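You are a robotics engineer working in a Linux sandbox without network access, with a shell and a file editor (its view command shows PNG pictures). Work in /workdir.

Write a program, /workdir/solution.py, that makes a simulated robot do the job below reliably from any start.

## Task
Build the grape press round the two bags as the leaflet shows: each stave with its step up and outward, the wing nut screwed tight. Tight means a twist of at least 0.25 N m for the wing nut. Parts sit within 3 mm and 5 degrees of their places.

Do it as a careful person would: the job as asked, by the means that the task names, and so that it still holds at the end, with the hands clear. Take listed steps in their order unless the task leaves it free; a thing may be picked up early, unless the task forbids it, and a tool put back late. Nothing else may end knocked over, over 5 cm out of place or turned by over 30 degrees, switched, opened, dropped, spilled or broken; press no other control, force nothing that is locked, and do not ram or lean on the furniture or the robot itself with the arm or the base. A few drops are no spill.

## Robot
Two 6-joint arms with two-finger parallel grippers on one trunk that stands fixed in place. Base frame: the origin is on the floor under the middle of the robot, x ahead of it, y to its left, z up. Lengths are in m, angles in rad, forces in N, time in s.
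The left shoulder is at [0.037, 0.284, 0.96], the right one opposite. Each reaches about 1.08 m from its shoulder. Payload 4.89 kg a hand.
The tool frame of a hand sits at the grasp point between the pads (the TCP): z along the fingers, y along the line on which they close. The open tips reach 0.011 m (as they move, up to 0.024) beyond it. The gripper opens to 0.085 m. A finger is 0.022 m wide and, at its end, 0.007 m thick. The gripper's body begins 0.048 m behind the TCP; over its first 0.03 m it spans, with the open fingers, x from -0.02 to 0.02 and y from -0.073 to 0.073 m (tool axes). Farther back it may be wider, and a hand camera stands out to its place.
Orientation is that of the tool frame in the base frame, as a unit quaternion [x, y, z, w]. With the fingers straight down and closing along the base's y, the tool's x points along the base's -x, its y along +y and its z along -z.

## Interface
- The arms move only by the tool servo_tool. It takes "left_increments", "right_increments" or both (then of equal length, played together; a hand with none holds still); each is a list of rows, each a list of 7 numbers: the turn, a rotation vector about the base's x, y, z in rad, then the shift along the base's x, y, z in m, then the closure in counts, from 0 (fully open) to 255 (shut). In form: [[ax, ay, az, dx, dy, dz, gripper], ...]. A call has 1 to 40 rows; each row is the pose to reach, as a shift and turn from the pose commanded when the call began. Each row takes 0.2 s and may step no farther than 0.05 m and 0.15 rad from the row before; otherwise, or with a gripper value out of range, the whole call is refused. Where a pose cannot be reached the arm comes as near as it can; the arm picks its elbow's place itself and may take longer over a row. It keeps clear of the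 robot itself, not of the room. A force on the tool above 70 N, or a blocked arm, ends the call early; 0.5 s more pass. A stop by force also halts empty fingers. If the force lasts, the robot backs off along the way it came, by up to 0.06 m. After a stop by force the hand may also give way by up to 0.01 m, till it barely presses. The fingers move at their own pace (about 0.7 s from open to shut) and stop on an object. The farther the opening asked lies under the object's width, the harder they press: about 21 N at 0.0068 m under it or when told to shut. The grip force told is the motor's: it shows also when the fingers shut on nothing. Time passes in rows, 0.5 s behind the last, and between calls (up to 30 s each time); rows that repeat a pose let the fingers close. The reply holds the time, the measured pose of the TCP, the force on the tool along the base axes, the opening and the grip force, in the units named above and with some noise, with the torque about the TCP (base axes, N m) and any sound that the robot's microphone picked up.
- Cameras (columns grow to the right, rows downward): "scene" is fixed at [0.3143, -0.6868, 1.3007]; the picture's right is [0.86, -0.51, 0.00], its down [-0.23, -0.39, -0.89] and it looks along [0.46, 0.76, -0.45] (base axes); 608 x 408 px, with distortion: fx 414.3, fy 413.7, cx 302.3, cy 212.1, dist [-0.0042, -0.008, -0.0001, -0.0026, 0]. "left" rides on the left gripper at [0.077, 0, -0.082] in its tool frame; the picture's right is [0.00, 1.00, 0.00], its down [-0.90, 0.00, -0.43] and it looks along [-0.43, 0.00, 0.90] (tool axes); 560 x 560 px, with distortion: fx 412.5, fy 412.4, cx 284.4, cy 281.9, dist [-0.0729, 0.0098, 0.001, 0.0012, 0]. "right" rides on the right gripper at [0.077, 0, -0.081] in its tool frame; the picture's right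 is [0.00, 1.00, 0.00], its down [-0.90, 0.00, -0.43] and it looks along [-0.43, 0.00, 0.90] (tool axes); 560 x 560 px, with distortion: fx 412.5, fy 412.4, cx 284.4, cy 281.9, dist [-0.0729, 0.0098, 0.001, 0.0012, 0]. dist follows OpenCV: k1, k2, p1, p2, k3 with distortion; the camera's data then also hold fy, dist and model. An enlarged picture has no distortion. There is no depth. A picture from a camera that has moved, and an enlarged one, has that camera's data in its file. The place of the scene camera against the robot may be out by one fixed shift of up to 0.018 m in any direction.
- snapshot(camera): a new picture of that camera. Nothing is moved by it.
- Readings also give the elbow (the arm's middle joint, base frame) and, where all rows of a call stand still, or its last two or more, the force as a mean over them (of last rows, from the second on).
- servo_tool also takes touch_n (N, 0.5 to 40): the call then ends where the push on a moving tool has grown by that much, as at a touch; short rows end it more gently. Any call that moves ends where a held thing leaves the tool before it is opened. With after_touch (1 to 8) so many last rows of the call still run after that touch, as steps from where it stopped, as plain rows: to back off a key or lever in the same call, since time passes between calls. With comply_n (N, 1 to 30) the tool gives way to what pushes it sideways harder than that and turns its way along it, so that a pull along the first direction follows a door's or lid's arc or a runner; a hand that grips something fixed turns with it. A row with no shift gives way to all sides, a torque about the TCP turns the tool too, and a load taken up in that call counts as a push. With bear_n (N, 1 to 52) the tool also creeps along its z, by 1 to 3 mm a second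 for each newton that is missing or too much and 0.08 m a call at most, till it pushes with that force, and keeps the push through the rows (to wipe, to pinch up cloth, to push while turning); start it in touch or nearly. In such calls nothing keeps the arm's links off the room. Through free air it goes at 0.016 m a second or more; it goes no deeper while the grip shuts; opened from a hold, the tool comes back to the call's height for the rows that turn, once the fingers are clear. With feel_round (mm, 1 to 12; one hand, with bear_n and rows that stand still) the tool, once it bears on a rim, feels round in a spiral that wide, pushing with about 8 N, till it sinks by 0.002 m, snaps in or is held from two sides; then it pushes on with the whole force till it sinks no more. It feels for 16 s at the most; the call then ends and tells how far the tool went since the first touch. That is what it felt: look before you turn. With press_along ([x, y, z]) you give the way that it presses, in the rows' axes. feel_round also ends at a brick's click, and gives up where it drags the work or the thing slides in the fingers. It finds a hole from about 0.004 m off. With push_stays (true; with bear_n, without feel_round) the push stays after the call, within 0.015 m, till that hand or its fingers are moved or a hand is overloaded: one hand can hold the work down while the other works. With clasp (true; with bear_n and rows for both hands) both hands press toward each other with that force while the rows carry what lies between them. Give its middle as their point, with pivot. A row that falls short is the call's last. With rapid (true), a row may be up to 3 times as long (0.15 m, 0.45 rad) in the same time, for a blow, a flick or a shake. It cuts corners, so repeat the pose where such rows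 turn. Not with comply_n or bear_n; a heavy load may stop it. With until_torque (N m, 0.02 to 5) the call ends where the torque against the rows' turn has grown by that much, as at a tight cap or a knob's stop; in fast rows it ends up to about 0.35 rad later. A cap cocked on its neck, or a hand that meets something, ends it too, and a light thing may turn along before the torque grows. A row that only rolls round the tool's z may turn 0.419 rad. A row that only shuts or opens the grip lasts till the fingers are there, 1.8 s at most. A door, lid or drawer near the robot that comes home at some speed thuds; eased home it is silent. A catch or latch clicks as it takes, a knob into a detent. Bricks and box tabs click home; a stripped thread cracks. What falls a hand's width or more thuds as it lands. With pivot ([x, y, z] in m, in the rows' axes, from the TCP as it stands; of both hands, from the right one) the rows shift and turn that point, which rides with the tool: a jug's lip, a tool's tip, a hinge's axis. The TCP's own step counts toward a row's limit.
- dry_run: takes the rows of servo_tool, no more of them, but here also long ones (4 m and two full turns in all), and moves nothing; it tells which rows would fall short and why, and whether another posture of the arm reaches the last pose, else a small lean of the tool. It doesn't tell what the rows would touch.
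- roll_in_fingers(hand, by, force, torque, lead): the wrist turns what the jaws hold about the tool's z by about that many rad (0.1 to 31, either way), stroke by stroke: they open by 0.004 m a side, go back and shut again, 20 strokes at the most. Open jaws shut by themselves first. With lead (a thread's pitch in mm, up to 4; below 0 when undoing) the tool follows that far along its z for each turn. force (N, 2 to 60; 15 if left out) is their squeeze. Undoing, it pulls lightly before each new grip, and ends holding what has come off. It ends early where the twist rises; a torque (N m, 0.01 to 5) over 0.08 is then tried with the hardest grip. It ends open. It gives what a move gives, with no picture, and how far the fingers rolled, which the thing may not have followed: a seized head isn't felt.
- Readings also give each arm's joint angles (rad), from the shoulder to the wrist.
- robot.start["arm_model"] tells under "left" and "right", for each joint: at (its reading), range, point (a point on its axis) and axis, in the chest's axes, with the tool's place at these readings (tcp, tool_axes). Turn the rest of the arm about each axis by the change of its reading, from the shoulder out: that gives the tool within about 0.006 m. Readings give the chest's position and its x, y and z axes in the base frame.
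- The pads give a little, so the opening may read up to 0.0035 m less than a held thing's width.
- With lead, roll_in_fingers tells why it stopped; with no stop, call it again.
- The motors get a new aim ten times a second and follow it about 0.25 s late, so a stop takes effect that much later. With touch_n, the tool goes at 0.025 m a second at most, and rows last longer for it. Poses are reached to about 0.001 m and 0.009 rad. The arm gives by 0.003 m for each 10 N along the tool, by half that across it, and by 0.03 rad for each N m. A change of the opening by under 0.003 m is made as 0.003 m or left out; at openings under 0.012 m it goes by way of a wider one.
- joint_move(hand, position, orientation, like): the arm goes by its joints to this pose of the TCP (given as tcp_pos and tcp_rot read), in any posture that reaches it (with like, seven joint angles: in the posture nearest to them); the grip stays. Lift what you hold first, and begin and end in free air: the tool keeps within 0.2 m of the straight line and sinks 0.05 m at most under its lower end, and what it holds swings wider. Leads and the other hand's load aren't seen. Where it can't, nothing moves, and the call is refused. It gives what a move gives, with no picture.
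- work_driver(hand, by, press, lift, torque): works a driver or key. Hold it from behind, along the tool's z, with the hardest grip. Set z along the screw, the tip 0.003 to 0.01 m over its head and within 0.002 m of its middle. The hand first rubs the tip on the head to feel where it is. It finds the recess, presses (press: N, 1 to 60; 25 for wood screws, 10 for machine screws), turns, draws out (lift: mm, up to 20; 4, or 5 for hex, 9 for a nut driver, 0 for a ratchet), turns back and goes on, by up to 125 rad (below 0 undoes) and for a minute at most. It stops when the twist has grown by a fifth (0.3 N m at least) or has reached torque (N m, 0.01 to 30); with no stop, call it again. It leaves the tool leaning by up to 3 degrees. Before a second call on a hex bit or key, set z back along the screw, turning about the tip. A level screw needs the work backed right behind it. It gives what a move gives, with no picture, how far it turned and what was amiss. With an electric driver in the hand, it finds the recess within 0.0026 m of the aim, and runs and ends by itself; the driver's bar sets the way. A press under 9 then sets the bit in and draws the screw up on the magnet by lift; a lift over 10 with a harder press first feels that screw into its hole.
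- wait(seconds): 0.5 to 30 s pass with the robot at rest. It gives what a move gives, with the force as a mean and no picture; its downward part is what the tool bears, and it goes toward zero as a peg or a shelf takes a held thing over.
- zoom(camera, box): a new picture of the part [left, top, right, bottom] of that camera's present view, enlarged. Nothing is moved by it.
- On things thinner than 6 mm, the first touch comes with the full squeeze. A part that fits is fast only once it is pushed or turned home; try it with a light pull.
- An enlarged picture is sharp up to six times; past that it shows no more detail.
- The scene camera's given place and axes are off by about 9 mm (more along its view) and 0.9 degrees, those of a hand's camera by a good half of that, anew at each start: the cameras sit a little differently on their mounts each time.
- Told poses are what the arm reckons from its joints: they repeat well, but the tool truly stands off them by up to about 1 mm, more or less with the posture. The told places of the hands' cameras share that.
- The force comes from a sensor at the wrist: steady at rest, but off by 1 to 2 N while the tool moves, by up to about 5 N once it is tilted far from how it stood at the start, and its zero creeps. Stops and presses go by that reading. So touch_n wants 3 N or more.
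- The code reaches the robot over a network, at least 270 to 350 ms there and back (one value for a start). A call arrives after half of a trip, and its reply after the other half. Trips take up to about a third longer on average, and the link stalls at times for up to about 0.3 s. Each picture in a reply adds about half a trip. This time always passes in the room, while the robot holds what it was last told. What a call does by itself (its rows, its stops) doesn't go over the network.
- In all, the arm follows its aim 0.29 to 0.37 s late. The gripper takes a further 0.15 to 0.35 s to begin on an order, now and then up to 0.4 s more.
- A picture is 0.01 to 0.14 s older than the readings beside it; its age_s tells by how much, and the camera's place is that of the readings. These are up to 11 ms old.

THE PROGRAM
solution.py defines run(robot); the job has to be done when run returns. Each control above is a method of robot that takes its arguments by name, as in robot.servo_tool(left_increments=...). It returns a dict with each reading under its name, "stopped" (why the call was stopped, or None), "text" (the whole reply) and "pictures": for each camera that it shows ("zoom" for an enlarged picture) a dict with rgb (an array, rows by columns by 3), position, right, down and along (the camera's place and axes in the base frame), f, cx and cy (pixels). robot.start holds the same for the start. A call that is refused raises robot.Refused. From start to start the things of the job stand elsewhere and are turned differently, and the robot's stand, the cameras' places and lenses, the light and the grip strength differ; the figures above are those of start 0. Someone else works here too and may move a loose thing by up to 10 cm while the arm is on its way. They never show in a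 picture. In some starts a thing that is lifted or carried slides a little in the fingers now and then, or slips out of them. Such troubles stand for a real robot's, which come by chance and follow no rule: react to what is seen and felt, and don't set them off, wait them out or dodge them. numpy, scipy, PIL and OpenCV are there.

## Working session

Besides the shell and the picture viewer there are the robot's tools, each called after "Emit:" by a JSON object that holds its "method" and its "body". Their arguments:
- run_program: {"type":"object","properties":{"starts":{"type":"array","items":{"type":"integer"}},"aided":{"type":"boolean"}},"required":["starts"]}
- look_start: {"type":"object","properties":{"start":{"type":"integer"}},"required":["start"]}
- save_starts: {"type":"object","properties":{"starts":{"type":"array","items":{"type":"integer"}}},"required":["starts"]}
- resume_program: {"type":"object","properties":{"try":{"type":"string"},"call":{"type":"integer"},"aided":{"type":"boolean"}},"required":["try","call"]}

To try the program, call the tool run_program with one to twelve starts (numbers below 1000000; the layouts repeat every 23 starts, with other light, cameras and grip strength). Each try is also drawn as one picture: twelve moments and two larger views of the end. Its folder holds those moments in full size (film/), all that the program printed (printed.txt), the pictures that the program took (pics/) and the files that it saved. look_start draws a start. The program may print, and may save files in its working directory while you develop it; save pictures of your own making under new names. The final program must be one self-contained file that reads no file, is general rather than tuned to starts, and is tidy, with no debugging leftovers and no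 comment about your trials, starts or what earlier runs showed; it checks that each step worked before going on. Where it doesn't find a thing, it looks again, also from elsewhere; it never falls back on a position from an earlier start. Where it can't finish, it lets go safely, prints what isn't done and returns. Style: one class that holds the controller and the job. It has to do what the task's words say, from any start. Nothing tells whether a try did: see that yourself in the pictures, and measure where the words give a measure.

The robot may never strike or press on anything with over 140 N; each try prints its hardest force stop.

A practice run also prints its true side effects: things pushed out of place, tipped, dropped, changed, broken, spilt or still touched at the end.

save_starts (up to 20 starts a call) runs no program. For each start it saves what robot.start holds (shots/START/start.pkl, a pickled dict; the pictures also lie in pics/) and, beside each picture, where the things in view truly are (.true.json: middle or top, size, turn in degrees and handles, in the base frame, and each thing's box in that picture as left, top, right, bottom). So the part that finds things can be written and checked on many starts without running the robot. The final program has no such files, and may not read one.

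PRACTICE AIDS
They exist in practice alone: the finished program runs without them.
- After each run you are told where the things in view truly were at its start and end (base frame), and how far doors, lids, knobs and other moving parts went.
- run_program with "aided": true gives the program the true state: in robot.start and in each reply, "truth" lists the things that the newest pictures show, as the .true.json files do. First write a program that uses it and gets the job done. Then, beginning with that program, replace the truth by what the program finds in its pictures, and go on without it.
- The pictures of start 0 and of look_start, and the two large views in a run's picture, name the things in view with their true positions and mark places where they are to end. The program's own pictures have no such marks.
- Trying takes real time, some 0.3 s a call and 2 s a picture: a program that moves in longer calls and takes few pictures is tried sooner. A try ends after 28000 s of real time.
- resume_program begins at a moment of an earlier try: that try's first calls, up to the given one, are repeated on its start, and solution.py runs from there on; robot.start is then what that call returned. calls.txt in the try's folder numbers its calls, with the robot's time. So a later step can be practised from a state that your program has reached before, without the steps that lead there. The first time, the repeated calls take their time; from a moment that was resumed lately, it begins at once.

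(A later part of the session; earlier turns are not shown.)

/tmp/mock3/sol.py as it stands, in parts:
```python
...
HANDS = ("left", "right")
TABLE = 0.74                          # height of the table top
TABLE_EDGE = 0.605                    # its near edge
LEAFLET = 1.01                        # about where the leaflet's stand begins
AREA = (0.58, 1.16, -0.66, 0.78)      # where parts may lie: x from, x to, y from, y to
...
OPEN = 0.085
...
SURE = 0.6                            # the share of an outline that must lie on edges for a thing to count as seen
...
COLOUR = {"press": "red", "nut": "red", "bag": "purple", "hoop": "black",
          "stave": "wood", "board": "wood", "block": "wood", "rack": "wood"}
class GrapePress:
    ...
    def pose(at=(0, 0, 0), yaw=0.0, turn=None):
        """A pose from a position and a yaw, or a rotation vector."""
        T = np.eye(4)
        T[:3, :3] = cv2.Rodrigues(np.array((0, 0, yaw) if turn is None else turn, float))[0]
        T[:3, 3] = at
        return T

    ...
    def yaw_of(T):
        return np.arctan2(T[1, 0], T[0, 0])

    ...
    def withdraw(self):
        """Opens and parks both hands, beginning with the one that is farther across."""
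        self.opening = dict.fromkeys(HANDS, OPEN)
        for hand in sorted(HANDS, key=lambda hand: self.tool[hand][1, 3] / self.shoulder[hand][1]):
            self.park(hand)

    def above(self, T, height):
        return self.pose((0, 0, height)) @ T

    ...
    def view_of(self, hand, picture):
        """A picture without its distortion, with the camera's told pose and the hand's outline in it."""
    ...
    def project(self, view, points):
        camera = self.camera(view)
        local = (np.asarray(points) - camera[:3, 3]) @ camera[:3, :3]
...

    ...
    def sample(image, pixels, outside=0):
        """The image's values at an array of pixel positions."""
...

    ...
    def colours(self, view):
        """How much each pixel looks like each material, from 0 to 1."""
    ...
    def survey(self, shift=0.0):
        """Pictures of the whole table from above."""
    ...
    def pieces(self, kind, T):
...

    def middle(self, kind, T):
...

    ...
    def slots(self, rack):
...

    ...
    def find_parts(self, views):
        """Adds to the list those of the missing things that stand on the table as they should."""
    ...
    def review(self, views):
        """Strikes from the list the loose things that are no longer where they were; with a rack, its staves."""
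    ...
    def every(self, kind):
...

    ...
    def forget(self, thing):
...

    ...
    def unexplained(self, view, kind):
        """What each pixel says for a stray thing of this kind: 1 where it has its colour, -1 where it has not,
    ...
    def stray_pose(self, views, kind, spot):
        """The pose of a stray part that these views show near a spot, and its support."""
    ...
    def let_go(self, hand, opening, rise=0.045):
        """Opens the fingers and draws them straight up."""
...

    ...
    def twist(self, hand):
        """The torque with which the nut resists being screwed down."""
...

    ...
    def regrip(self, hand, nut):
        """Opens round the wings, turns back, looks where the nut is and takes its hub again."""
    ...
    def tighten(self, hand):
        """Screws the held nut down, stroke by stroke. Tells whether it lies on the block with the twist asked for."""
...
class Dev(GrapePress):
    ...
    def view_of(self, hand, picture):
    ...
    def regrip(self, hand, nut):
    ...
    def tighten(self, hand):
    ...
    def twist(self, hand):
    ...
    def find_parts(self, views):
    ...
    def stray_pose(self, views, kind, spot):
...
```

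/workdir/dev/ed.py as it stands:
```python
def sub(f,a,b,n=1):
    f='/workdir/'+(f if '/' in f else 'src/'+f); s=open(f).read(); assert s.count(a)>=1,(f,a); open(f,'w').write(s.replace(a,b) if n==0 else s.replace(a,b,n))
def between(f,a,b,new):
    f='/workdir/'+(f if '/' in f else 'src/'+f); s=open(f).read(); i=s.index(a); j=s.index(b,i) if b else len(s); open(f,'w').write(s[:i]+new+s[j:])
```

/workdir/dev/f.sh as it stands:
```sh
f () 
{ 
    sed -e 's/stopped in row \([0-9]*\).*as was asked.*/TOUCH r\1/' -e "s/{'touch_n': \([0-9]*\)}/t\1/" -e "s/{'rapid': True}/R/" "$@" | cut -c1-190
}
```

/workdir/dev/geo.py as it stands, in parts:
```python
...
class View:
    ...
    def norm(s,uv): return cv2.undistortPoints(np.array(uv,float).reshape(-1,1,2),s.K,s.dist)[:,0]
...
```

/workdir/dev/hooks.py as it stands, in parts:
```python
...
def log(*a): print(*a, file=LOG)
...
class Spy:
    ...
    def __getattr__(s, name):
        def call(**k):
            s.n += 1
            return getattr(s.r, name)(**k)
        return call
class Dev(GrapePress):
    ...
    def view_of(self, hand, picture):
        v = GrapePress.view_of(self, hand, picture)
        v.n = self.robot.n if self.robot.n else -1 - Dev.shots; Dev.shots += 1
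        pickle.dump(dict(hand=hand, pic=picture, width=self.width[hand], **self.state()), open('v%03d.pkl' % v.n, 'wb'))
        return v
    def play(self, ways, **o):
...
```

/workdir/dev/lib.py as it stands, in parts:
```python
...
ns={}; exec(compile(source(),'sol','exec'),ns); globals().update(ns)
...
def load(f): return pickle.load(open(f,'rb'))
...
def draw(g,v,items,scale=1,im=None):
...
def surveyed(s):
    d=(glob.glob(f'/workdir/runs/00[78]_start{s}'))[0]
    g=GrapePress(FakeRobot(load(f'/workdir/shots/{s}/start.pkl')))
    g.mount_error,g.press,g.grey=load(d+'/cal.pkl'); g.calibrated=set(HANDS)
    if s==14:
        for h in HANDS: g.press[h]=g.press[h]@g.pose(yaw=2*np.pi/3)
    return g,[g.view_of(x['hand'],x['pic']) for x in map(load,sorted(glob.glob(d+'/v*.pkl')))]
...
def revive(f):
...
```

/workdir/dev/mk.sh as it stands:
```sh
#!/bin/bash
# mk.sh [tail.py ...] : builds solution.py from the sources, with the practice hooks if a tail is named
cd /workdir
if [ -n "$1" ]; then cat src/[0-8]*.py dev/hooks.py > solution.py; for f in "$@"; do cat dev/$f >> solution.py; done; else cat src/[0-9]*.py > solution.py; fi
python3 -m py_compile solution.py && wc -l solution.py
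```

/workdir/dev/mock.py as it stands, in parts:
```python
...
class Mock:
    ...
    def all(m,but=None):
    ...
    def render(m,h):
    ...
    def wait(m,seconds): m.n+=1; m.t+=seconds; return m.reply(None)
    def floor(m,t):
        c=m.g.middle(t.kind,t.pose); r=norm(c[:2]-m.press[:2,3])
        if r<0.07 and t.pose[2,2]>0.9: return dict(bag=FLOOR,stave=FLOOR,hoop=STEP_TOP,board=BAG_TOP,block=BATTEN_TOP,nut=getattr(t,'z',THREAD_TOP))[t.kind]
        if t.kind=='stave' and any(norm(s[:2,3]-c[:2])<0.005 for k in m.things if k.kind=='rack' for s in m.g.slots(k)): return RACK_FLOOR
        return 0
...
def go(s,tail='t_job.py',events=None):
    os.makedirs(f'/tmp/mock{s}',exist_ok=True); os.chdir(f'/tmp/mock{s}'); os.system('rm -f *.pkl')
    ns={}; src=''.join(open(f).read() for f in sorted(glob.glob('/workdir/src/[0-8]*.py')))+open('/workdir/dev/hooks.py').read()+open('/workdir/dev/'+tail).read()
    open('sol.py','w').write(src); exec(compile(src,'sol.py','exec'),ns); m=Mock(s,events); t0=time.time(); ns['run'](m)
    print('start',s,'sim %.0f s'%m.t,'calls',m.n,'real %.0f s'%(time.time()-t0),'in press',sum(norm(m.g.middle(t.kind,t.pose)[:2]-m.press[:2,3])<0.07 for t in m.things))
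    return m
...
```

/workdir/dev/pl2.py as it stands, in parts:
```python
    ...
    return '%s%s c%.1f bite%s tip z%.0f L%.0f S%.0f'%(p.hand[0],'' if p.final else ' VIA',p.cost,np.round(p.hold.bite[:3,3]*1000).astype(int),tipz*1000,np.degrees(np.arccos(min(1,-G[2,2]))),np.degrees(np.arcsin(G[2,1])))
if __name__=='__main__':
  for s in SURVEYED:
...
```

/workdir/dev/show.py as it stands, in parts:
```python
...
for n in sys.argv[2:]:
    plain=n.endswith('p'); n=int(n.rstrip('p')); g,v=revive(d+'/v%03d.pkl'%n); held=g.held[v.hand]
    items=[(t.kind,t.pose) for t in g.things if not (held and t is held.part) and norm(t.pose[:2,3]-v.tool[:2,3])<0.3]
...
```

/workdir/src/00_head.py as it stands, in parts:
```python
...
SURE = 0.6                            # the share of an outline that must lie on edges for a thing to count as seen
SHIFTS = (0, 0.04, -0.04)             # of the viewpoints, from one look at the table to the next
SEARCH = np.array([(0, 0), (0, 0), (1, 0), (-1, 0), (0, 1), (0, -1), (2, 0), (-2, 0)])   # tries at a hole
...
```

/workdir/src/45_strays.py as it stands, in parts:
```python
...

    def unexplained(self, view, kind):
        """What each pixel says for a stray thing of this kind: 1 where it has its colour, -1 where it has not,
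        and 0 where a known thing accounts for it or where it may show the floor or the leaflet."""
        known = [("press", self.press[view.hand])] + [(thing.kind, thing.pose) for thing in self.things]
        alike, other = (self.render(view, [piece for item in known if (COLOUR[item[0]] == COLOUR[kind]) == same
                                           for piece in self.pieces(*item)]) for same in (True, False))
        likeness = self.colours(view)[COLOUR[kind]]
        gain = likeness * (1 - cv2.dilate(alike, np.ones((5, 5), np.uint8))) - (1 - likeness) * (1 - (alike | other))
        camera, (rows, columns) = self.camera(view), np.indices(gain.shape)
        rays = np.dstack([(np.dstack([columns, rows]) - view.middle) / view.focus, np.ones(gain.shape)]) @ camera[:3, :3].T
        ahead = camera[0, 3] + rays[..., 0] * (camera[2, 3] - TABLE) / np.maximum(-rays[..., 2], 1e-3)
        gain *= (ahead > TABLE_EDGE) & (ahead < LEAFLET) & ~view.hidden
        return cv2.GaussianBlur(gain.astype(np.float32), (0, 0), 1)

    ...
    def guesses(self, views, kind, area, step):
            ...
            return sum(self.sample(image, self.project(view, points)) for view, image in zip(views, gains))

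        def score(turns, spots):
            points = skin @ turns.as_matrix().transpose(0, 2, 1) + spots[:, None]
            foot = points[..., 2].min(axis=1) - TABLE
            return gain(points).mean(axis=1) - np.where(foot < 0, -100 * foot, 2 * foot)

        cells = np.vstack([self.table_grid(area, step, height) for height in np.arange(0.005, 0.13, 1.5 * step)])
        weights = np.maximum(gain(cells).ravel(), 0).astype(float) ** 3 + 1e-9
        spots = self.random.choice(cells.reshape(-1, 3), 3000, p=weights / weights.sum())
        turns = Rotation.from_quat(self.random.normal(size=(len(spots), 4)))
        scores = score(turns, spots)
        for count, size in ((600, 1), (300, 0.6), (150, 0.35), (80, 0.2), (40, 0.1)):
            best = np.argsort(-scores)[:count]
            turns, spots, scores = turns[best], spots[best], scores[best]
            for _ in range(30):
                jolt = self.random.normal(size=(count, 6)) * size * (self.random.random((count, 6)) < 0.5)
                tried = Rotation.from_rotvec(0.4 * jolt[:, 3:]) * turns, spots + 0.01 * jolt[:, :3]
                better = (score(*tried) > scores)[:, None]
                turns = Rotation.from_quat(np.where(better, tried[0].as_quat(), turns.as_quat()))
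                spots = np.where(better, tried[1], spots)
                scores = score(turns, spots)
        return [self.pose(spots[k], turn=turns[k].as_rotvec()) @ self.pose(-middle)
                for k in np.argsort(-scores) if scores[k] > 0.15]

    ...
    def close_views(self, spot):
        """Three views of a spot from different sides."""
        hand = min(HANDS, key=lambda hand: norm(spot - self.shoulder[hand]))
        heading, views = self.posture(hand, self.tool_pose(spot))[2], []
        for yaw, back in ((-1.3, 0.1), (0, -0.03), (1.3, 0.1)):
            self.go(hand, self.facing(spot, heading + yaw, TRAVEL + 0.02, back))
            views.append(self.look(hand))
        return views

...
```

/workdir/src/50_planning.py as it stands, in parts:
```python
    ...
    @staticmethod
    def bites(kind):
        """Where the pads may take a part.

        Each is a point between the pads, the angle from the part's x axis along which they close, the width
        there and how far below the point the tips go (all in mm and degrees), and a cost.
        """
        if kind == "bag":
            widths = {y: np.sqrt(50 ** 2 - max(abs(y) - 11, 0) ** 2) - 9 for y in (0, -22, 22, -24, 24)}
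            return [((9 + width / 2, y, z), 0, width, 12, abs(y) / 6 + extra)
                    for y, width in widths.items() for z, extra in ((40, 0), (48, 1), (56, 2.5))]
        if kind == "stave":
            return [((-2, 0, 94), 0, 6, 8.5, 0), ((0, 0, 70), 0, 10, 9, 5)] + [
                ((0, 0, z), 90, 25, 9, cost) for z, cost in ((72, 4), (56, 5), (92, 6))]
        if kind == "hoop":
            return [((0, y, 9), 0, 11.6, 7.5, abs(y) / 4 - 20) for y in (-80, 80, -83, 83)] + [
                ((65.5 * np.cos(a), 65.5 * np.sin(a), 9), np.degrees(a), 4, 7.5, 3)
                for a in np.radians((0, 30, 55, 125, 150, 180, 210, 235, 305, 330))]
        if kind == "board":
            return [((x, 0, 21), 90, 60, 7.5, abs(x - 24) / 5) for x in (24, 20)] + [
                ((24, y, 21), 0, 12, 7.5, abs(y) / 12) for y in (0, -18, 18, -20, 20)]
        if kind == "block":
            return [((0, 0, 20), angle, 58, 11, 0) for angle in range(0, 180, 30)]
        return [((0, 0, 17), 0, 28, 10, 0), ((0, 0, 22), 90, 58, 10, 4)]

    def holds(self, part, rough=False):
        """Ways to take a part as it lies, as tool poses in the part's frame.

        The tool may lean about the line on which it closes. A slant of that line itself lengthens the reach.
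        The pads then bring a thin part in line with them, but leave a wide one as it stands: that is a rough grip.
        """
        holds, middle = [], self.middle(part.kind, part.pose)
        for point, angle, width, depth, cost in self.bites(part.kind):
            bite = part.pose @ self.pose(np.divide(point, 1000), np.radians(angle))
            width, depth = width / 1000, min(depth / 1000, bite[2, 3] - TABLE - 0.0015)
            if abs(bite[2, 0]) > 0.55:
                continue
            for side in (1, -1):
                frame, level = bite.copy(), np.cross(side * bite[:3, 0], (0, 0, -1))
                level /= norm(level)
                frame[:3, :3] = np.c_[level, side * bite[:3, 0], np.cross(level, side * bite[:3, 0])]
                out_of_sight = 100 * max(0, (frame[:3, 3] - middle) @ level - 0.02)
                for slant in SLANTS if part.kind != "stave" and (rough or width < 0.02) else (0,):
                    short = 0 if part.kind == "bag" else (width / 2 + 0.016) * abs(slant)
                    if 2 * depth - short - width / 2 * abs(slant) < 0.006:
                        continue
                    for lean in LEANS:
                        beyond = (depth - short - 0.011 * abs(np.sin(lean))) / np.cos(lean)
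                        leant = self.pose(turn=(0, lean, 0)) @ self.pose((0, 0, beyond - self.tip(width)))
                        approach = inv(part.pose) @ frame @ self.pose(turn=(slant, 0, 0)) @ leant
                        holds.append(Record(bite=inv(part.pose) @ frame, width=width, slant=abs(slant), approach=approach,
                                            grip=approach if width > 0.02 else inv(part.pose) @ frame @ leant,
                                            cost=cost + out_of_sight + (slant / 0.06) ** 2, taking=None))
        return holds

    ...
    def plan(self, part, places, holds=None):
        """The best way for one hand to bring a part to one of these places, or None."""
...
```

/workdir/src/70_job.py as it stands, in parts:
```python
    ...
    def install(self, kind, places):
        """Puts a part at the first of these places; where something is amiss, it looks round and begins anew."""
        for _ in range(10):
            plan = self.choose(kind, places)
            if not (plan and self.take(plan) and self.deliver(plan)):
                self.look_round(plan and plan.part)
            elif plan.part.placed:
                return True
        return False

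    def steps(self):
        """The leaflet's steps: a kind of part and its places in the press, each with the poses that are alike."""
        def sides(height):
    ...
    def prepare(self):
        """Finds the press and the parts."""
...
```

```bash
cd /workdir/dev; . ./f.sh; grep -A22 "stray stave \[314" /tmp/mock3/log.txt | f | cut -c1-170; tail -22 /tmp/mock0/log.txt | f | cut -c1-170;  grep -E "^TAKE #2[45]" /tmp/mock0/log.txt
```

```text
NOTE stray stave [314, 316, 318] 1.00 [799. -27.  13.] [  0. 100.   0.]
TAKE #318 stave [780. -76.] right cost 15.7 bite [-2.  0. 94.] lean 0 slant 0 to d[  80.8 -238.    12.5] r[  41.2 -101.4 -101.4]
  #319 667.7s r R z91.0 miss [-0.  0.  0.] [-0.  0.  0.] F [0 0 0] T [0 0 0] w26.0 
  #321 671.8s r t6 z28.4 miss [0. 0. 0.] [-0. -0. -0.] F [0 0 0] T [0 0 0] w26.0 
  #322 673.6s r  z28.4  F [0 0 0] T [0 0 0] w10.0 
  #323 676.4s r  z73.4 miss [0. 0. 0.] [-0.  0. -0.] F [0 0 0] T [0 0 0] w26.0 
  took False moved d[ 0. -0. -0.] r[ 0.  -0.1 -0. ] support 1.00
  #324 680.7s r R z360.0 miss [0. 0. 0.] [ 0. -0.  0.] F [0 0 0] T [0 0 0] w85.0 
  #325 682.6s l R z390.0 miss [0. 0. 0.] [-0. -0.  0.] F [0 0 0] T [0 0 0] w85.0 
  #325 682.6s r R z390.0 miss [0. 0. 0.] [ 0. -0.  0.] F [0 0 0] T [0 0 0] w85.0 
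  #328 685.7s l R z390.0 miss [0. 0. 0.] [0. 0. 0.] F [0 0 0] T [0 0 0] w85.0 
  #328 685.7s r R z390.0 miss [0. 0. 0.] [ 0. -0.  0.] F [0 0 0] T [0 0 0] w85.0 
FOUND #330 {'rack': 2, 'board': 2, 'block': 1, 'bag': 2, 'hoop': 1, 'nut': 1, 'stave': 11} kept 22121111
  #331 689.0s l R z360.0 miss [0. 0. 0.] [0. 0. 0.] F [0 0 0] T [0 0 0] w85.0 
  #332 691.1s r R z215.0 miss [0. 0. 0.] [-0. -0.  0.] F [0 0 0] T [0 0 0] w85.0 
  #334 693.6s r R z215.0 miss [ 0. -0.  0.] [ 0. -0.  0.] F [0 0 0] T [0 0 0] w85.0 
  #336 696.1s r R z215.0 miss [0. 0. 0.] [0. 0. 0.] F [0 0 0] T [0 0 0] w85.0 
NOTE stray stave [333, 335, 337] 1.00 [801. -28.  13.] [ -0. 100.   0.]
TAKE #337 stave [782. -77.] right cost 15.7 bite [-2.  0. 94.] lean 0 slant -0 to d[  80.8 -238.    12.5] r[  41.2 -101.4 -101.4]
  #338 699.0s r R z91.0 miss [0. 0. 0.] [ 0. -0. -0.] F [0 0 0] T [0 0 0] w26.0 
  #340 703.1s r t6 z28.4 miss [0. 0. 0.] [-0. -0. -0.] F [0 0 0] T [0 0 0] w26.0 
  #341 704.9s r  z28.4  F [0 0 0] T [0 0 0] w10.0 
  #342 707.7s r  z73.4 miss [0. 0. 0.] [-0.  0.  0.] F [0 0 0] T [0 0 0] w26.0 
  #449 891.6s l R z360.0 miss [0. 0. 0.] [-0. -0.  0.] F [0 0 0] T [0 0 0] w85.0 
  #450 893.5s l R z390.0 miss [0. 0. 0.] [-0. -0.  0.] F [0 0 0] T [0 0 0] w85.0 
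  #450 893.5s r R z390.0 miss [0. 0. 0.] [ 0. -0.  0.] F [0 0 0] T [0 0 0] w85.0 
  #453 896.6s l R z390.0 miss [0. 0. 0.] [-0.  0.  0.] F [0 0 0] T [0 0 0] w85.0 
  #453 896.6s r R z390.0 miss [0. 0. 0.] [ 0. -0. -0.] F [0 0 0] T [0 0 0] w85.0 
FOUND #455 {'rack': 2, 'board': 2, 'block': 1, 'bag': 2, 'hoop': 1, 'nut': 1, 'stave': 12} kept 22121112
  #456 900.3s r R z360.0 miss [0. 0. 0.] [ 0. -0. -0.] F [0 0 0] T [0 0 0] w85.0 
  #457 902.8s l R z360.0 miss [0. 0. 0.] [-0. -0.  0.] F [0 0 0] T [0 0 0] w85.0 
  #458 904.7s l R z390.0 miss [0. 0. 0.] [-0. -0.  0.] F [0 0 0] T [0 0 0] w85.0 
  #458 904.7s r R z390.0 miss [0. 0. 0.] [ 0. -0.  0.] F [0 0 0] T [0 0 0] w85.0 
  #461 907.8s l R z390.0 miss [0. 0. 0.] [-0.  0.  0.] F [0 0 0] T [0 0 0] w85.0 
  #461 907.8s r R z390.0 miss [0. 0. 0.] [ 0. -0. -0.] F [0 0 0] T [0 0 0] w85.0 
FOUND #463 {'rack': 2, 'board': 2, 'block': 1, 'bag': 2, 'hoop': 1, 'nut': 1, 'stave': 12} kept 22121112
  #464 911.5s r R z360.0 miss [0. 0. 0.] [ 0. -0. -0.] F [0 0 0] T [0 0 0] w85.0 
  #465 914.0s l R z360.0 miss [0. 0. 0.] [-0. -0.  0.] F [0 0 0] T [0 0 0] w85.0 
  #466 915.9s l R z390.0 miss [0. 0. 0.] [-0. -0.  0.] F [0 0 0] T [0 0 0] w85.0 
  #466 915.9s r R z390.0 miss [0. 0. 0.] [-0.  0.  0.] F [0 0 0] T [0 0 0] w85.0 
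  #469 919.0s l R z390.0 miss [0. 0. 0.] [-0.  0.  0.] F [0 0 0] T [0 0 0] w85.0 
  #469 919.0s r R z390.0 miss [0. 0. 0.] [ 0. -0. -0.] F [0 0 0] T [0 0 0] w85.0 
FOUND #471 {'rack': 2, 'board': 2, 'block': 1, 'bag': 2, 'hoop': 1, 'nut': 1, 'stave': 12} kept 22121112
  #472 922.7s r R z360.0 miss [0. 0. 0.] [ 0. -0. -0.] F [0 0 0] T [0 0 0] w85.0 
  #473 925.2s l R z360.0 miss [0. 0. 0.] [-0. -0.  0.] F [0 0 0] T [0 0 0] w85.0 
TAKE #244 stave [825. 291.] left cost 22.0 bite [-0. -0. 70.] lean 0 slant 0 to d[139.8 230.7  12.5] r[ -41.1 -101.4  101.4]
TAKE #255 stave [931. 379.] left cost 13.3 bite [-2.  0. 94.] lean 40 slant -0 to d[-147.    71.5    0. ] r[  0.    0.  -89.9]
```

```bash
cd /workdir/dev; python3 - <<'E'
from ed import *
sub('50_planning.py','''    def bites(kind):
        """Where the pads may take a part.
''','''    def bites(kind, upright):
        """Where the pads may take a part.
''')
sub('50_planning.py','''            return [((-2, 0, 94), 0, 6, 8.5, 0), ((0, 0, 70), 0, 10, 9, 5)] + [
                ((0, 0, z), 90, 25, 9, cost) for z, cost in ((72, 4), (56, 5), (92, 6))]''',
'''            return [((-2, 0, 94), 0, 6, 8.5, 0)] * upright + [
                ((0, 0, z), angle, width, 9, cost) for angle, width in ((0, 10), (90, 25))
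                for z, cost in ((70, 4), (54, 5), (38, 7), (96, 6)) if angle or z < 84]''')
sub('50_planning.py','self.bites(part.kind):','self.bites(part.kind, bool(part.pose[2, 2] > 0.85)):')
sub('50_planning.py','0.22','0.28',0)
sub('dev/hooks.py','''            return getattr(s.r, name)(**k)''','''            s.last = getattr(s.r, name)(**k); return s.last''')
sub('dev/hooks.py','''pickle.dump(dict(hand=hand, pic=picture,''','''pickle.dump(dict(hand=hand, pic=picture, truth=getattr(self.robot, '__dict__').get('last', {}).get('truth'),''')
open('t_drop.py','w').write('''
class Dropper(Dev):
    plan_drops = dict(stave=4)
    def take(self, p):
        ok = Dev.take(self, p); kind = p.part.kind
        if ok and p.final and self.plan_drops.get(kind, 0) and not getattr(self, 'just', False):
            self.plan_drops[kind] -= 1; self.just = True; h = p.hand; up = self.rng.uniform(0.0, 0.08)
            way = self.way(h, [self.above(self.tool[h], up)], 0.02)
            self.play({h: way + [p.hold.width + 0.008]}); self.play({h: [0.0]}); log('NOTE let fall from +%.0f' % (up * 1000 + 30))
        return ok
    def install(self, kind, places):
        self.just = False; return Dev.install(self, kind, places)
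def run(robot):
    g = Dropper(robot); g.rng = np.random.default_rng(int(robot.start['left_tcp_pos'][2] * 1e4)); g.prepare()
    for kind, places in g.steps()[:2]:
        for k in range(min(len(places), 4)):
            g.tries = 0
            if not g.install(kind, places[k:]): print('failed', kind, k); g.withdraw(); return
    g.withdraw()
''')
sub('70_job.py','for _ in range(10):\n            plan = self.choose','for _ in range(TRIES):\n            plan = self.choose')
sub('00_head.py','SHIFTS =','TRIES = 10                            # at getting one part to its place\nSHIFTS =')
E
echo "TRIES = 6" >> t_drop.py
cat > mk2.py <<'E'
from mock import *
go(int(sys.argv[1]),sys.argv[2])
E
export OMP_NUM_THREADS=1; timeout 570 python3 mk2.py 3 t_drop.py 2>&1 | tail; grep -hE "NOTE|TAKE" /tmp/mock3/log.txt | cut -c1-120; ./mk.sh t_drop.py
```

```text
MOCK let go of stave 93 mm up
MOCK let go of stave 91 mm up
MOCK let go of stave 37 mm up
failed stave 2
start 3 sim 662 s calls 425 real 161 s in press 4
TAKE #22 bag [822. -22.] left cost 6.6 bite [ 29. -24.  40.] lean 10 slant 0 to d[ 0.6  0.  34. ] r[0. 0. 0.]
TAKE #34 bag [1032. -270.] right cost 8.7 bite [29. 24. 48.] lean 14 slant 0 to d[-0.6  0.  34. ] r[  0.   0. 180.]
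TAKE #47 stave [712. -35.] left cost 1.5 bite [-2.  0. 94.] lean 4 slant 0 to d[  0. -61.  34.] r[  0.   0. -90.]
NOTE let fall from +93
NOTE stray stave [67, 69, 71] 0.75 [712. -35.  62.] [  2.   1. 100.]
TAKE #71 stave [712. -36.] left cost 1.5 bite [-2.  0. 94.] lean 4 slant -1 to d[  0. -61.  34.] r[  0.   0. -90.]
TAKE #84 stave [771. 283.] left cost 2.5 bite [-2.  0. 94.] lean 4 slant -0 to d[ 30.5 -52.8  34. ] r[  0.   0. -60.]
NOTE let fall from +91
NOTE stray stave [103, 105, 107] 0.39 [767. 239.  48.] [ 70.  -6. -71.]
NOTE stray stave [117, 119, 121] 0.27 [791. 210.  40.] [-67.  27. -69.]
NOTE stray stave [123, 125, 127] 0.71 [775. 147.  49.] [-14.  27.  95.]
NOTE stray stave [137, 139, 141] 0.28 [789. 213.  44.] [-68.  17. -71.]
NOTE stray stave [151, 153, 155] 0.72 [763. 122.  57.] [15. 63. 76.]
NOTE stray stave [165, 167, 169] 0.26 [785. 216.  45.] [-67.  16. -72.]
NOTE stray stave [179, 181, 183] 0.37 [780. 151.  51.] [ 26. -13.  96.]
NOTE stray stave [185, 187, 189] 0.34 [767. 161.  54.] [ -0.  -0. 100.]
NOTE stray stave [199, 201, 203] 0.29 [788. 209.  40.] [-68.  18. -71.]
TAKE #203 stave [717. -70.] left cost 1.9 bite [-2.  0. 94.] lean 4 slant 0 to d[ 30.5 -52.8  34. ] r[  0.   0. -60.]
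TAKE #215 stave [ 722. -106.] left cost 1.9 bite [-2.  0. 94.] lean 4 slant 0 to d[ 52.8 -30.5  34. ] r[  0.   0. -30.]
NOTE let fall from +37
NOTE stray stave [234, 236, 238] 0.99 [ 722. -106.   60.] [  0.   0. 100.]
NOTE stray stave [241, 243, 245] 0.26 [788. 211.  45.] [-70.  17. -69.]
NOTE stray stave [255, 257, 259] 0.00
NOTE stray stave [262, 264, 266] 0.66 [778. 158.  49.] [-28.   6.  96.]
NOTE stray stave [276, 278, 280] 0.28 [789. 209.  41.] [-69.  17. -71.]
NOTE stray stave [282, 284, 286] 0.39 [770. 234.  29.] [-52.  -8.  85.]
NOTE stray stave [296, 298, 300] 0.76 [774. 155.  49.] [-19.  11.  98.]
NOTE stray stave [310, 312, 314] 0.28 [788. 209.  37.] [-67. -22.  71.]
NOTE stray stave [324, 326, 328] 0.64 [771. 156.  48.] [-16.   5.  99.]
NOTE stray stave [338, 340, 342] 0.24 [795. 216.  40.] [ 15. -81.  57.]
NOTE stray stave [352, 354, 356] 0.69 [771. 156.  48.] [-16.   6.  99.]
NOTE stray stave [366, 368, 370] 0.26 [794. 212.  42.] [-67.  28. -69.]
NOTE stray stave [372, 374, 376] 0.37 [773. 241.  33.] [ 66. -53. -54.]
NOTE stray stave [386, 388, 390] 0.66 [770. 156.  48.] [-15.   4.  99.]
NOTE stray stave [400, 402, 404] 0.28 [792. 210.  39.] [-66.  21. -72.]
NOTE stray stave [414, 416, 418] 0.57 [774. 157.  49.] [-22. -16. -96.]
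NOTE stray stave [420, 422, 424] 0.62 [753. 155.  49.] [14. -1. 99.]
1449 solution.py
```

```bash
cd /workdir/dev; cat > hv.py <<'E'
# hv.py dir n1 n2 n3 [kind]: close views with the gain maps and the stray fit
from lib import *
def hunt_views(d,ns):
    g,_=revive(d+'/v%03d.pkl'%ns[-1]); g.held=dict.fromkeys(HANDS); vs=[]
    for n in ns:
        x=load(d+'/v%03d.pkl'%n); g.width[x['hand']]=x['width']; vs.append(g.view_of(x['hand'],x['pic']))
    spot=vs[0].tool[:3,3]-0.1*vs[0].tool[:3,0]; spot[2]=TABLE+0.03
    return g,vs,spot
def crop(g,v,spot,items,half=130,scale=2,gain=None):
    c=np.clip(g.project(v,spot).astype(int),half,560-half)
    im=None
    if gain is not None: im=cv2.resize(np.dstack([np.clip(-gain,0,1)*90,np.clip(gain,0,1)*255,np.clip(gain,0,1)*255]).astype(np.uint8),None,fx=scale,fy=scale)
    im=draw(g,v,items,scale,im); return im[scale*(c[1]-half):scale*(c[1]+half),scale*(c[0]-half):scale*(c[0]+half)]
if __name__=='__main__':
    d=sys.argv[1] if '/' in sys.argv[1] else '/workdir/runs/'+sys.argv[1].replace('_','_start'); kind=sys.argv[5] if len(sys.argv)>5 else 'stave'
    g,vs,spot=hunt_views(d,[int(x) for x in sys.argv[2:5]])
    T,s=g.stray_pose(vs,kind,spot); print(spot,s,None if T is None else (g.middle(kind,T),T[2,:3]))
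    it=[] if T is None else [(kind,T)]
    cv2.imwrite('v.png',np.vstack([np.hstack([crop(g,v,spot,it) for v in vs]),cv2.resize(np.hstack([crop(g,v,spot,[],gain=g.unexplained(v,kind)) for v in vs]),None,fx=1,fy=0.5)]))
E
rm -f v.png; OMP_NUM_THREADS=1 python3 hv.py /tmp/mock3 103 105 107
```

```text
[0.7705 0.2826 0.77  ] 0.3645602375626717 (array([0.7681, 0.2376, 0.7842]), array([ 0.7268, -0.0874, -0.6813]))
```

View /workdir/dev/v.png

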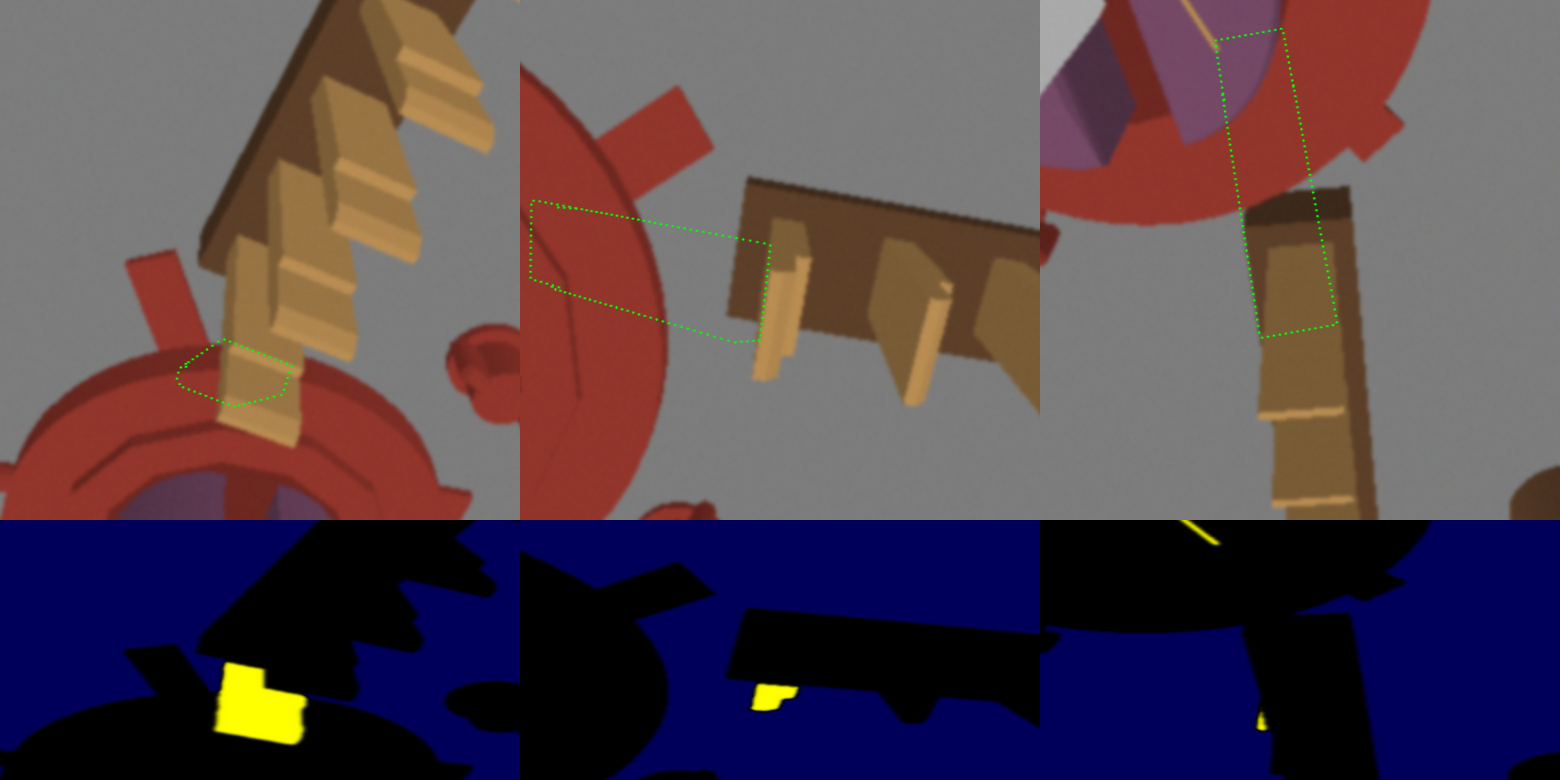

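```bash
cd /workdir/dev; python3 - <<'E'
from ed import *
between('45_strays.py','    def unexplained(','        cells = ','''    def evidence(self, view, kind):
        """Three maps of a view: where it has a kind's colour that no known thing accounts for, where it has
        another colour, and how high the known things there are. The floor and the leaflet count for nothing."""
        likeness = self.colours(view)[COLOUR[kind]]
        alike, tops = np.zeros(likeness.shape, np.uint8), np.zeros(likeness.shape)
        for other, T in [("press", self.press[view.hand])] + [(thing.kind, thing.pose) for thing in self.things]:
            for piece in self.pieces(other, T):
                mask = self.render(view, [piece])
                tops = np.maximum(tops, mask * piece[:, 2].max())
                alike |= mask * (COLOUR[other] == COLOUR[kind])
        camera, pixels = self.camera(view), np.dstack(np.indices(tops.shape)[::-1])
        rays = np.dstack([(pixels - view.middle) / view.focus, np.ones(tops.shape)]) @ camera[:3, :3].T
        ahead = camera[0, 3] + rays[..., 0] * (camera[2, 3] - TABLE) / np.maximum(-rays[..., 2], 1e-3)
        counts = (ahead > TABLE_EDGE) & (ahead < LEAFLET) & ~view.hidden
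        new = likeness * (1 - cv2.dilate(alike, np.ones((5, 5), np.uint8)))
        return np.dstack([new * counts, (1 - likeness) * ~view.hidden, tops]).astype(np.float32)

    def skin(self, kind, count):
        """Points spread evenly over a part's faces, and the normals there."""
        faces = np.vstack([piece[ConvexHull(piece).simplices] for piece in self.shapes[kind]])
        normals = np.cross(faces[:, 1] - faces[:, 0], faces[:, 2] - faces[:, 0])
        areas = norm(normals, axis=1)
        picks = self.random.choice(len(faces), count, p=areas / areas.sum())
        shares = self.random.dirichlet(np.ones(3), count)
        return (shares[..., None] * faces[picks]).sum(axis=1), normals[picks] / areas[picks, None]

    def guesses(self, views, kind, area, step):
        """Poses, however tilted, at which a part would cover unexplained patches of its colour; the best first."""
        middle = self.middle(kind, np.eye(4))
        skin, normals = self.skin(kind, 200)
        maps = [self.evidence(view, kind) for view in views]

        def gain(view, image, points):
            new, other, tops = np.moveaxis(self.sample(image, self.project(view, points)), -1, 0)
            return new - other * (points[..., 2] > tops)

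        def score(turns, spots):
            points = (skin - middle) @ turns.as_matrix().transpose(0, 2, 1) + spots[:, None]
            foot = points[..., 2].min(axis=1) - TABLE
            total = -np.where(foot < 0, -100 * foot, foot)
            for view, image in zip(views, maps):
                sight = turns.inv().apply(view.told[:3, 3] - spots)
                facing = abs(sight @ normals.T) / norm(sight, axis=1, keepdims=True)
                total += 2 * (facing * gain(view, image, points)).mean(axis=1)
            return total

''')
sub('45_strays.py','''weights = np.maximum(gain(cells).ravel(), 0).astype(float) ** 3 + 1e-9''','''weights = sum(gain(view, image, cells) for view, image in zip(views, maps)).clip(0).ravel().astype(float) ** 3 + 1e-9''')
sub('45_strays.py','''                better = (score(*tried) > scores)[:, None]
                turns = Rotation.from_quat(np.where(better, tried[0].as_quat(), turns.as_quat()))
                spots = np.where(better, tried[1], spots)
                scores = score(turns, spots)
''','''                gained = score(*tried)
                better = (gained > scores)[:, None]
                turns = Rotation.from_quat(np.where(better, tried[0].as_quat(), turns.as_quat()))
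                spots, scores = np.where(better, tried[1], spots), np.maximum(gained, scores)
''')
sub('45_strays.py','''        """Three views of a spot from different sides."""''','''        """Views of a spot from above and from four sides."""''')
sub('45_strays.py','((-1.3, 0.1), (0, -0.03), (1.3, 0.1))','((-2.2, 0.08), (-0.8, 0.1), (0, -0.03), (0.8, 0.1), (2.2, 0.08))')
sub('45_strays.py','''        for yaw, back in''','''        self.opening[hand] = OPEN
        for yaw, back in''')
sub('dev/hv.py',"spot=vs[0].tool[:3,3]-0.1*vs[0].tool[:3,0]","spot=vs[1].tool[:3,3]-0.1*vs[1].tool[:3,0]")
between('dev/hv.py',"if __name__",None,'''if __name__=='__main__':
    d=sys.argv[1] if '/' in sys.argv[1] else '/workdir/runs/'+sys.argv[1].replace('_','_start'); kind=sys.argv[3] if len(sys.argv)>3 else 'stave'
    n=int(sys.argv[2]); g,vs,spot=hunt_views(d,list(range(n,n+10,2)))
    T,s=g.stray_pose(vs,kind,spot); print(spot,s,None if T is None else (g.middle(kind,T),T[2,:3]))
    it=[] if T is None else [(kind,T)]; E=[g.evidence(v,kind) for v in vs]
    top=np.hstack([crop(g,v,spot,it) for v in vs]); low=np.hstack([crop(g,v,spot,[],gain=e[...,0]-e[...,1]) for v,e in zip(vs,E)])
    cv2.imwrite('v.png',cv2.resize(np.vstack([top,cv2.resize(low,None,fx=1,fy=0.5)]),None,fx=0.7,fy=0.7,interpolation=cv2.INTER_AREA))
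''')
sub('dev/mock.py',"def floor(m,t):","def floor(m,t):")
open('t_data.py','w').write('''
class Dropper(Dev):
    drop_kind = None
    def take(self, p):
        ok = Dev.take(self, p)
        if ok and p.final and p.part.kind == self.drop_kind:
            self.drop_kind = None; h = p.hand; up = self.rng.uniform(0.0, 0.08)
            way = self.way(h, [self.above(self.tool[h], up)], 0.02)
            self.play({h: way + [p.hold.width + 0.008]}); self.play({h: [0.0]}); log('NOTE let fall from +%.0f' % (up * 1000 + 30))
        return ok
def nut_test(g, h, nut):
    g.regrip(h, nut); out = []
    for k in range(3): g.play({h: [g.tool[h]] * 4}); out.append(g.twist(h))
    T0 = g.tool[h]; sign = 1 if g.rng.random() < 0.6 else -1
    for k in range(14):
        g.play({h: [g.pose(g.tool[h][:3, 3], -sign * (0.01 if k < 6 else 0.03)) @ g.pose(-g.tool[h][:3, 3]) @ g.tool[h]] * 4})
        out.append((round(float(-g.yaw_of(g.tool[h] @ inv(T0))), 3), g.twist(h)))
    log('PROBE', sign, out); g.held[h] = None; g.regrip(h, nut); g.let_go(h, 0.072)
def run(robot):
    g = Dropper(robot); g.rng = np.random.default_rng(int(robot.start['left_tcp_pos'][2] * 1e4)); g.prepare()
    g.drop_kind = g.rng.choice(['bag', 'board', 'block', 'nut']); steps = g.steps()
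    if all(g.install(kind, places[k:]) for kind, places in steps if kind not in ('stave', 'hoop') for k in range(len(places))):
        h = next(filter(g.held.get, HANDS)); nut = g.held[h].part; let_go = g.let_go; g.let_go = lambda *a: setattr(g, 'held', dict.fromkeys(HANDS)) or g.play({h: [0.072]})
        ok = g.tighten(h); g.let_go = let_go
        if ok: nut_test(g, h, nut)
        else: g.let_go(h, 0.072)
    racks = g.every('rack'); first = g.rng.integers(0, 2, 2)
    for rack, k in ((0, first[0]), (1, first[1]), (0, 4 + first[1]), (1, 3 + first[0])):
        slot = g.slots(racks[rack])[k]; part = min(g.every('stave'), key=lambda t: norm((t.pose - slot)[:3, 3]))
        if norm((part.pose - slot)[:3, 3]) > 0.01: continue
        p = g.plan(part, [T for alike in steps[1][1][g.rng.integers(0, 12):][:3] for T in alike])
        g.drop_kind = 'stave'
        if p and g.take(p):
            g.let_go(p.hand, OPEN, 0); g.forget(part); views = g.survey(); g.review(views); g.find_parts(views)
            spot = g.middle('stave', part.pose); T, s = g.stray_pose(g.close_views(spot), 'stave', spot)
            if s > SURE: g.things.append(Record(kind='stave', pose=T, placed=False))
            else:
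                for T in g.guesses(views, 'stave', AREA, 0.008)[:1]:
                    spot = g.middle('stave', T); T, s = g.stray_pose(g.close_views(spot), 'stave', spot)
                    if s > SURE: g.things.append(Record(kind='stave', pose=T, placed=False))
    g.withdraw()
TRIES = 5
''')
E
export OMP_NUM_THREADS=1; timeout 570 python3 mk2.py 3 t_data.py 2>&1 | tail; grep -hE "NOTE|TAKE|PROBE|TIGHT" /tmp/mock3/log.txt | cut -c1-120; ./mk.sh t_data.py
```

```text
MOCK let go of nut 91 mm up
MOCK let go of stave 49 mm up
MOCK let go of stave 105 mm up
MOCK let go of stave 78 mm up
MOCK let go of stave 63 mm up
start 3 sim 587 s calls 299 real 36 s in press 6
TAKE #22 bag [822. -22.] left cost 6.6 bite [ 29. -24.  40.] lean 10 slant 0 to d[ 0.6  0.  34. ] r[0. 0. 0.]
TAKE #34 bag [1032. -270.] right cost 8.7 bite [29. 24. 48.] lean 14 slant 0 to d[-0.6  0.  34. ] r[  0.   0. 180.]
TAKE #47 board [673.  92.] left cost 1.4 bite [24.  0. 21.] lean 0 slant -0 to d[  0.   0. 102.] r[0. 0. 0.]
TAKE #61 board [ 744. -336.] right cost 2.7 bite [24.  0. 21.] lean 10 slant -0 to d[  0.   0. 102.] r[  0.   0. 180.]
TAKE #74 block [687. 479.] left cost 1.2 bite [-0.  0. 20.] lean 0 slant 0 to d[  0.   0. 130.] r[0. 0. 0.]
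TAKE #87 nut [889. 240.] left cost 2.4 bite [ 0.  0. 17.] lean 7 slant 0 to d[  0.   0. 170.] r[  0.   0. 120.]
NOTE let fall from +91
TAKE #103 nut [889. 240.] left cost 2.4 bite [ 0. -0. 17.] lean 7 slant 0 to d[  0.   0. 170.] r[  0.   0. 120.]
TIGHT True [0.5]
PROBE 1 [0, 0, 0, (0.01, 0), (0.02, 0), (0.03, 0), (0.04, 0), (0.05, 0), (0.06, 0), (0.09, 0), (0.12, 0), (0.15, 0), (0.
TAKE #190 stave [ 733. -177.] right cost 4.4 bite [-2.  0. 94.] lean 28 slant 0 to d[ 30.5 -52.8  34. ] r[  0.   0. -60.
NOTE let fall from +49
NOTE stray stave [209, 211, 213, 215, 217] 0.91 [ 733. -177.   60.] [ -0.   0. 100.]
TAKE #217 stave [802. 459.] left cost 7.6 bite [ 0. -0. 96.] lean 0 slant 0 to d[-30.5 -52.8  34. ] r[  -0.   -0. -120.]
NOTE let fall from +105
NOTE stray stave [236, 238, 240, 242, 244] 0.96 [802. 459.  60.] [ -0.  -0. 100.]
TAKE #244 stave [717. -70.] right cost 7.7 bite [-0.  0. 96.] lean 4 slant -0 to d[-30.5 -52.8  34. ] r[  -0.   -0. -120
NOTE let fall from +78
NOTE stray stave [263, 265, 267, 269, 271] 0.92 [717. -71.  60.] [ -0.  -0. 100.]
TAKE #271 stave [777. 318.] left cost 5.3 bite [-2. -0. 94.] lean 28 slant -0 to d[-61.   0.  34.] r[  0.   0. 180.]
NOTE let fall from +63
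NOTE stray stave [290, 292, 294, 296, 298] 0.91 [777. 318.  60.] [ -0.   0. 100.]
1485 solution.py
```

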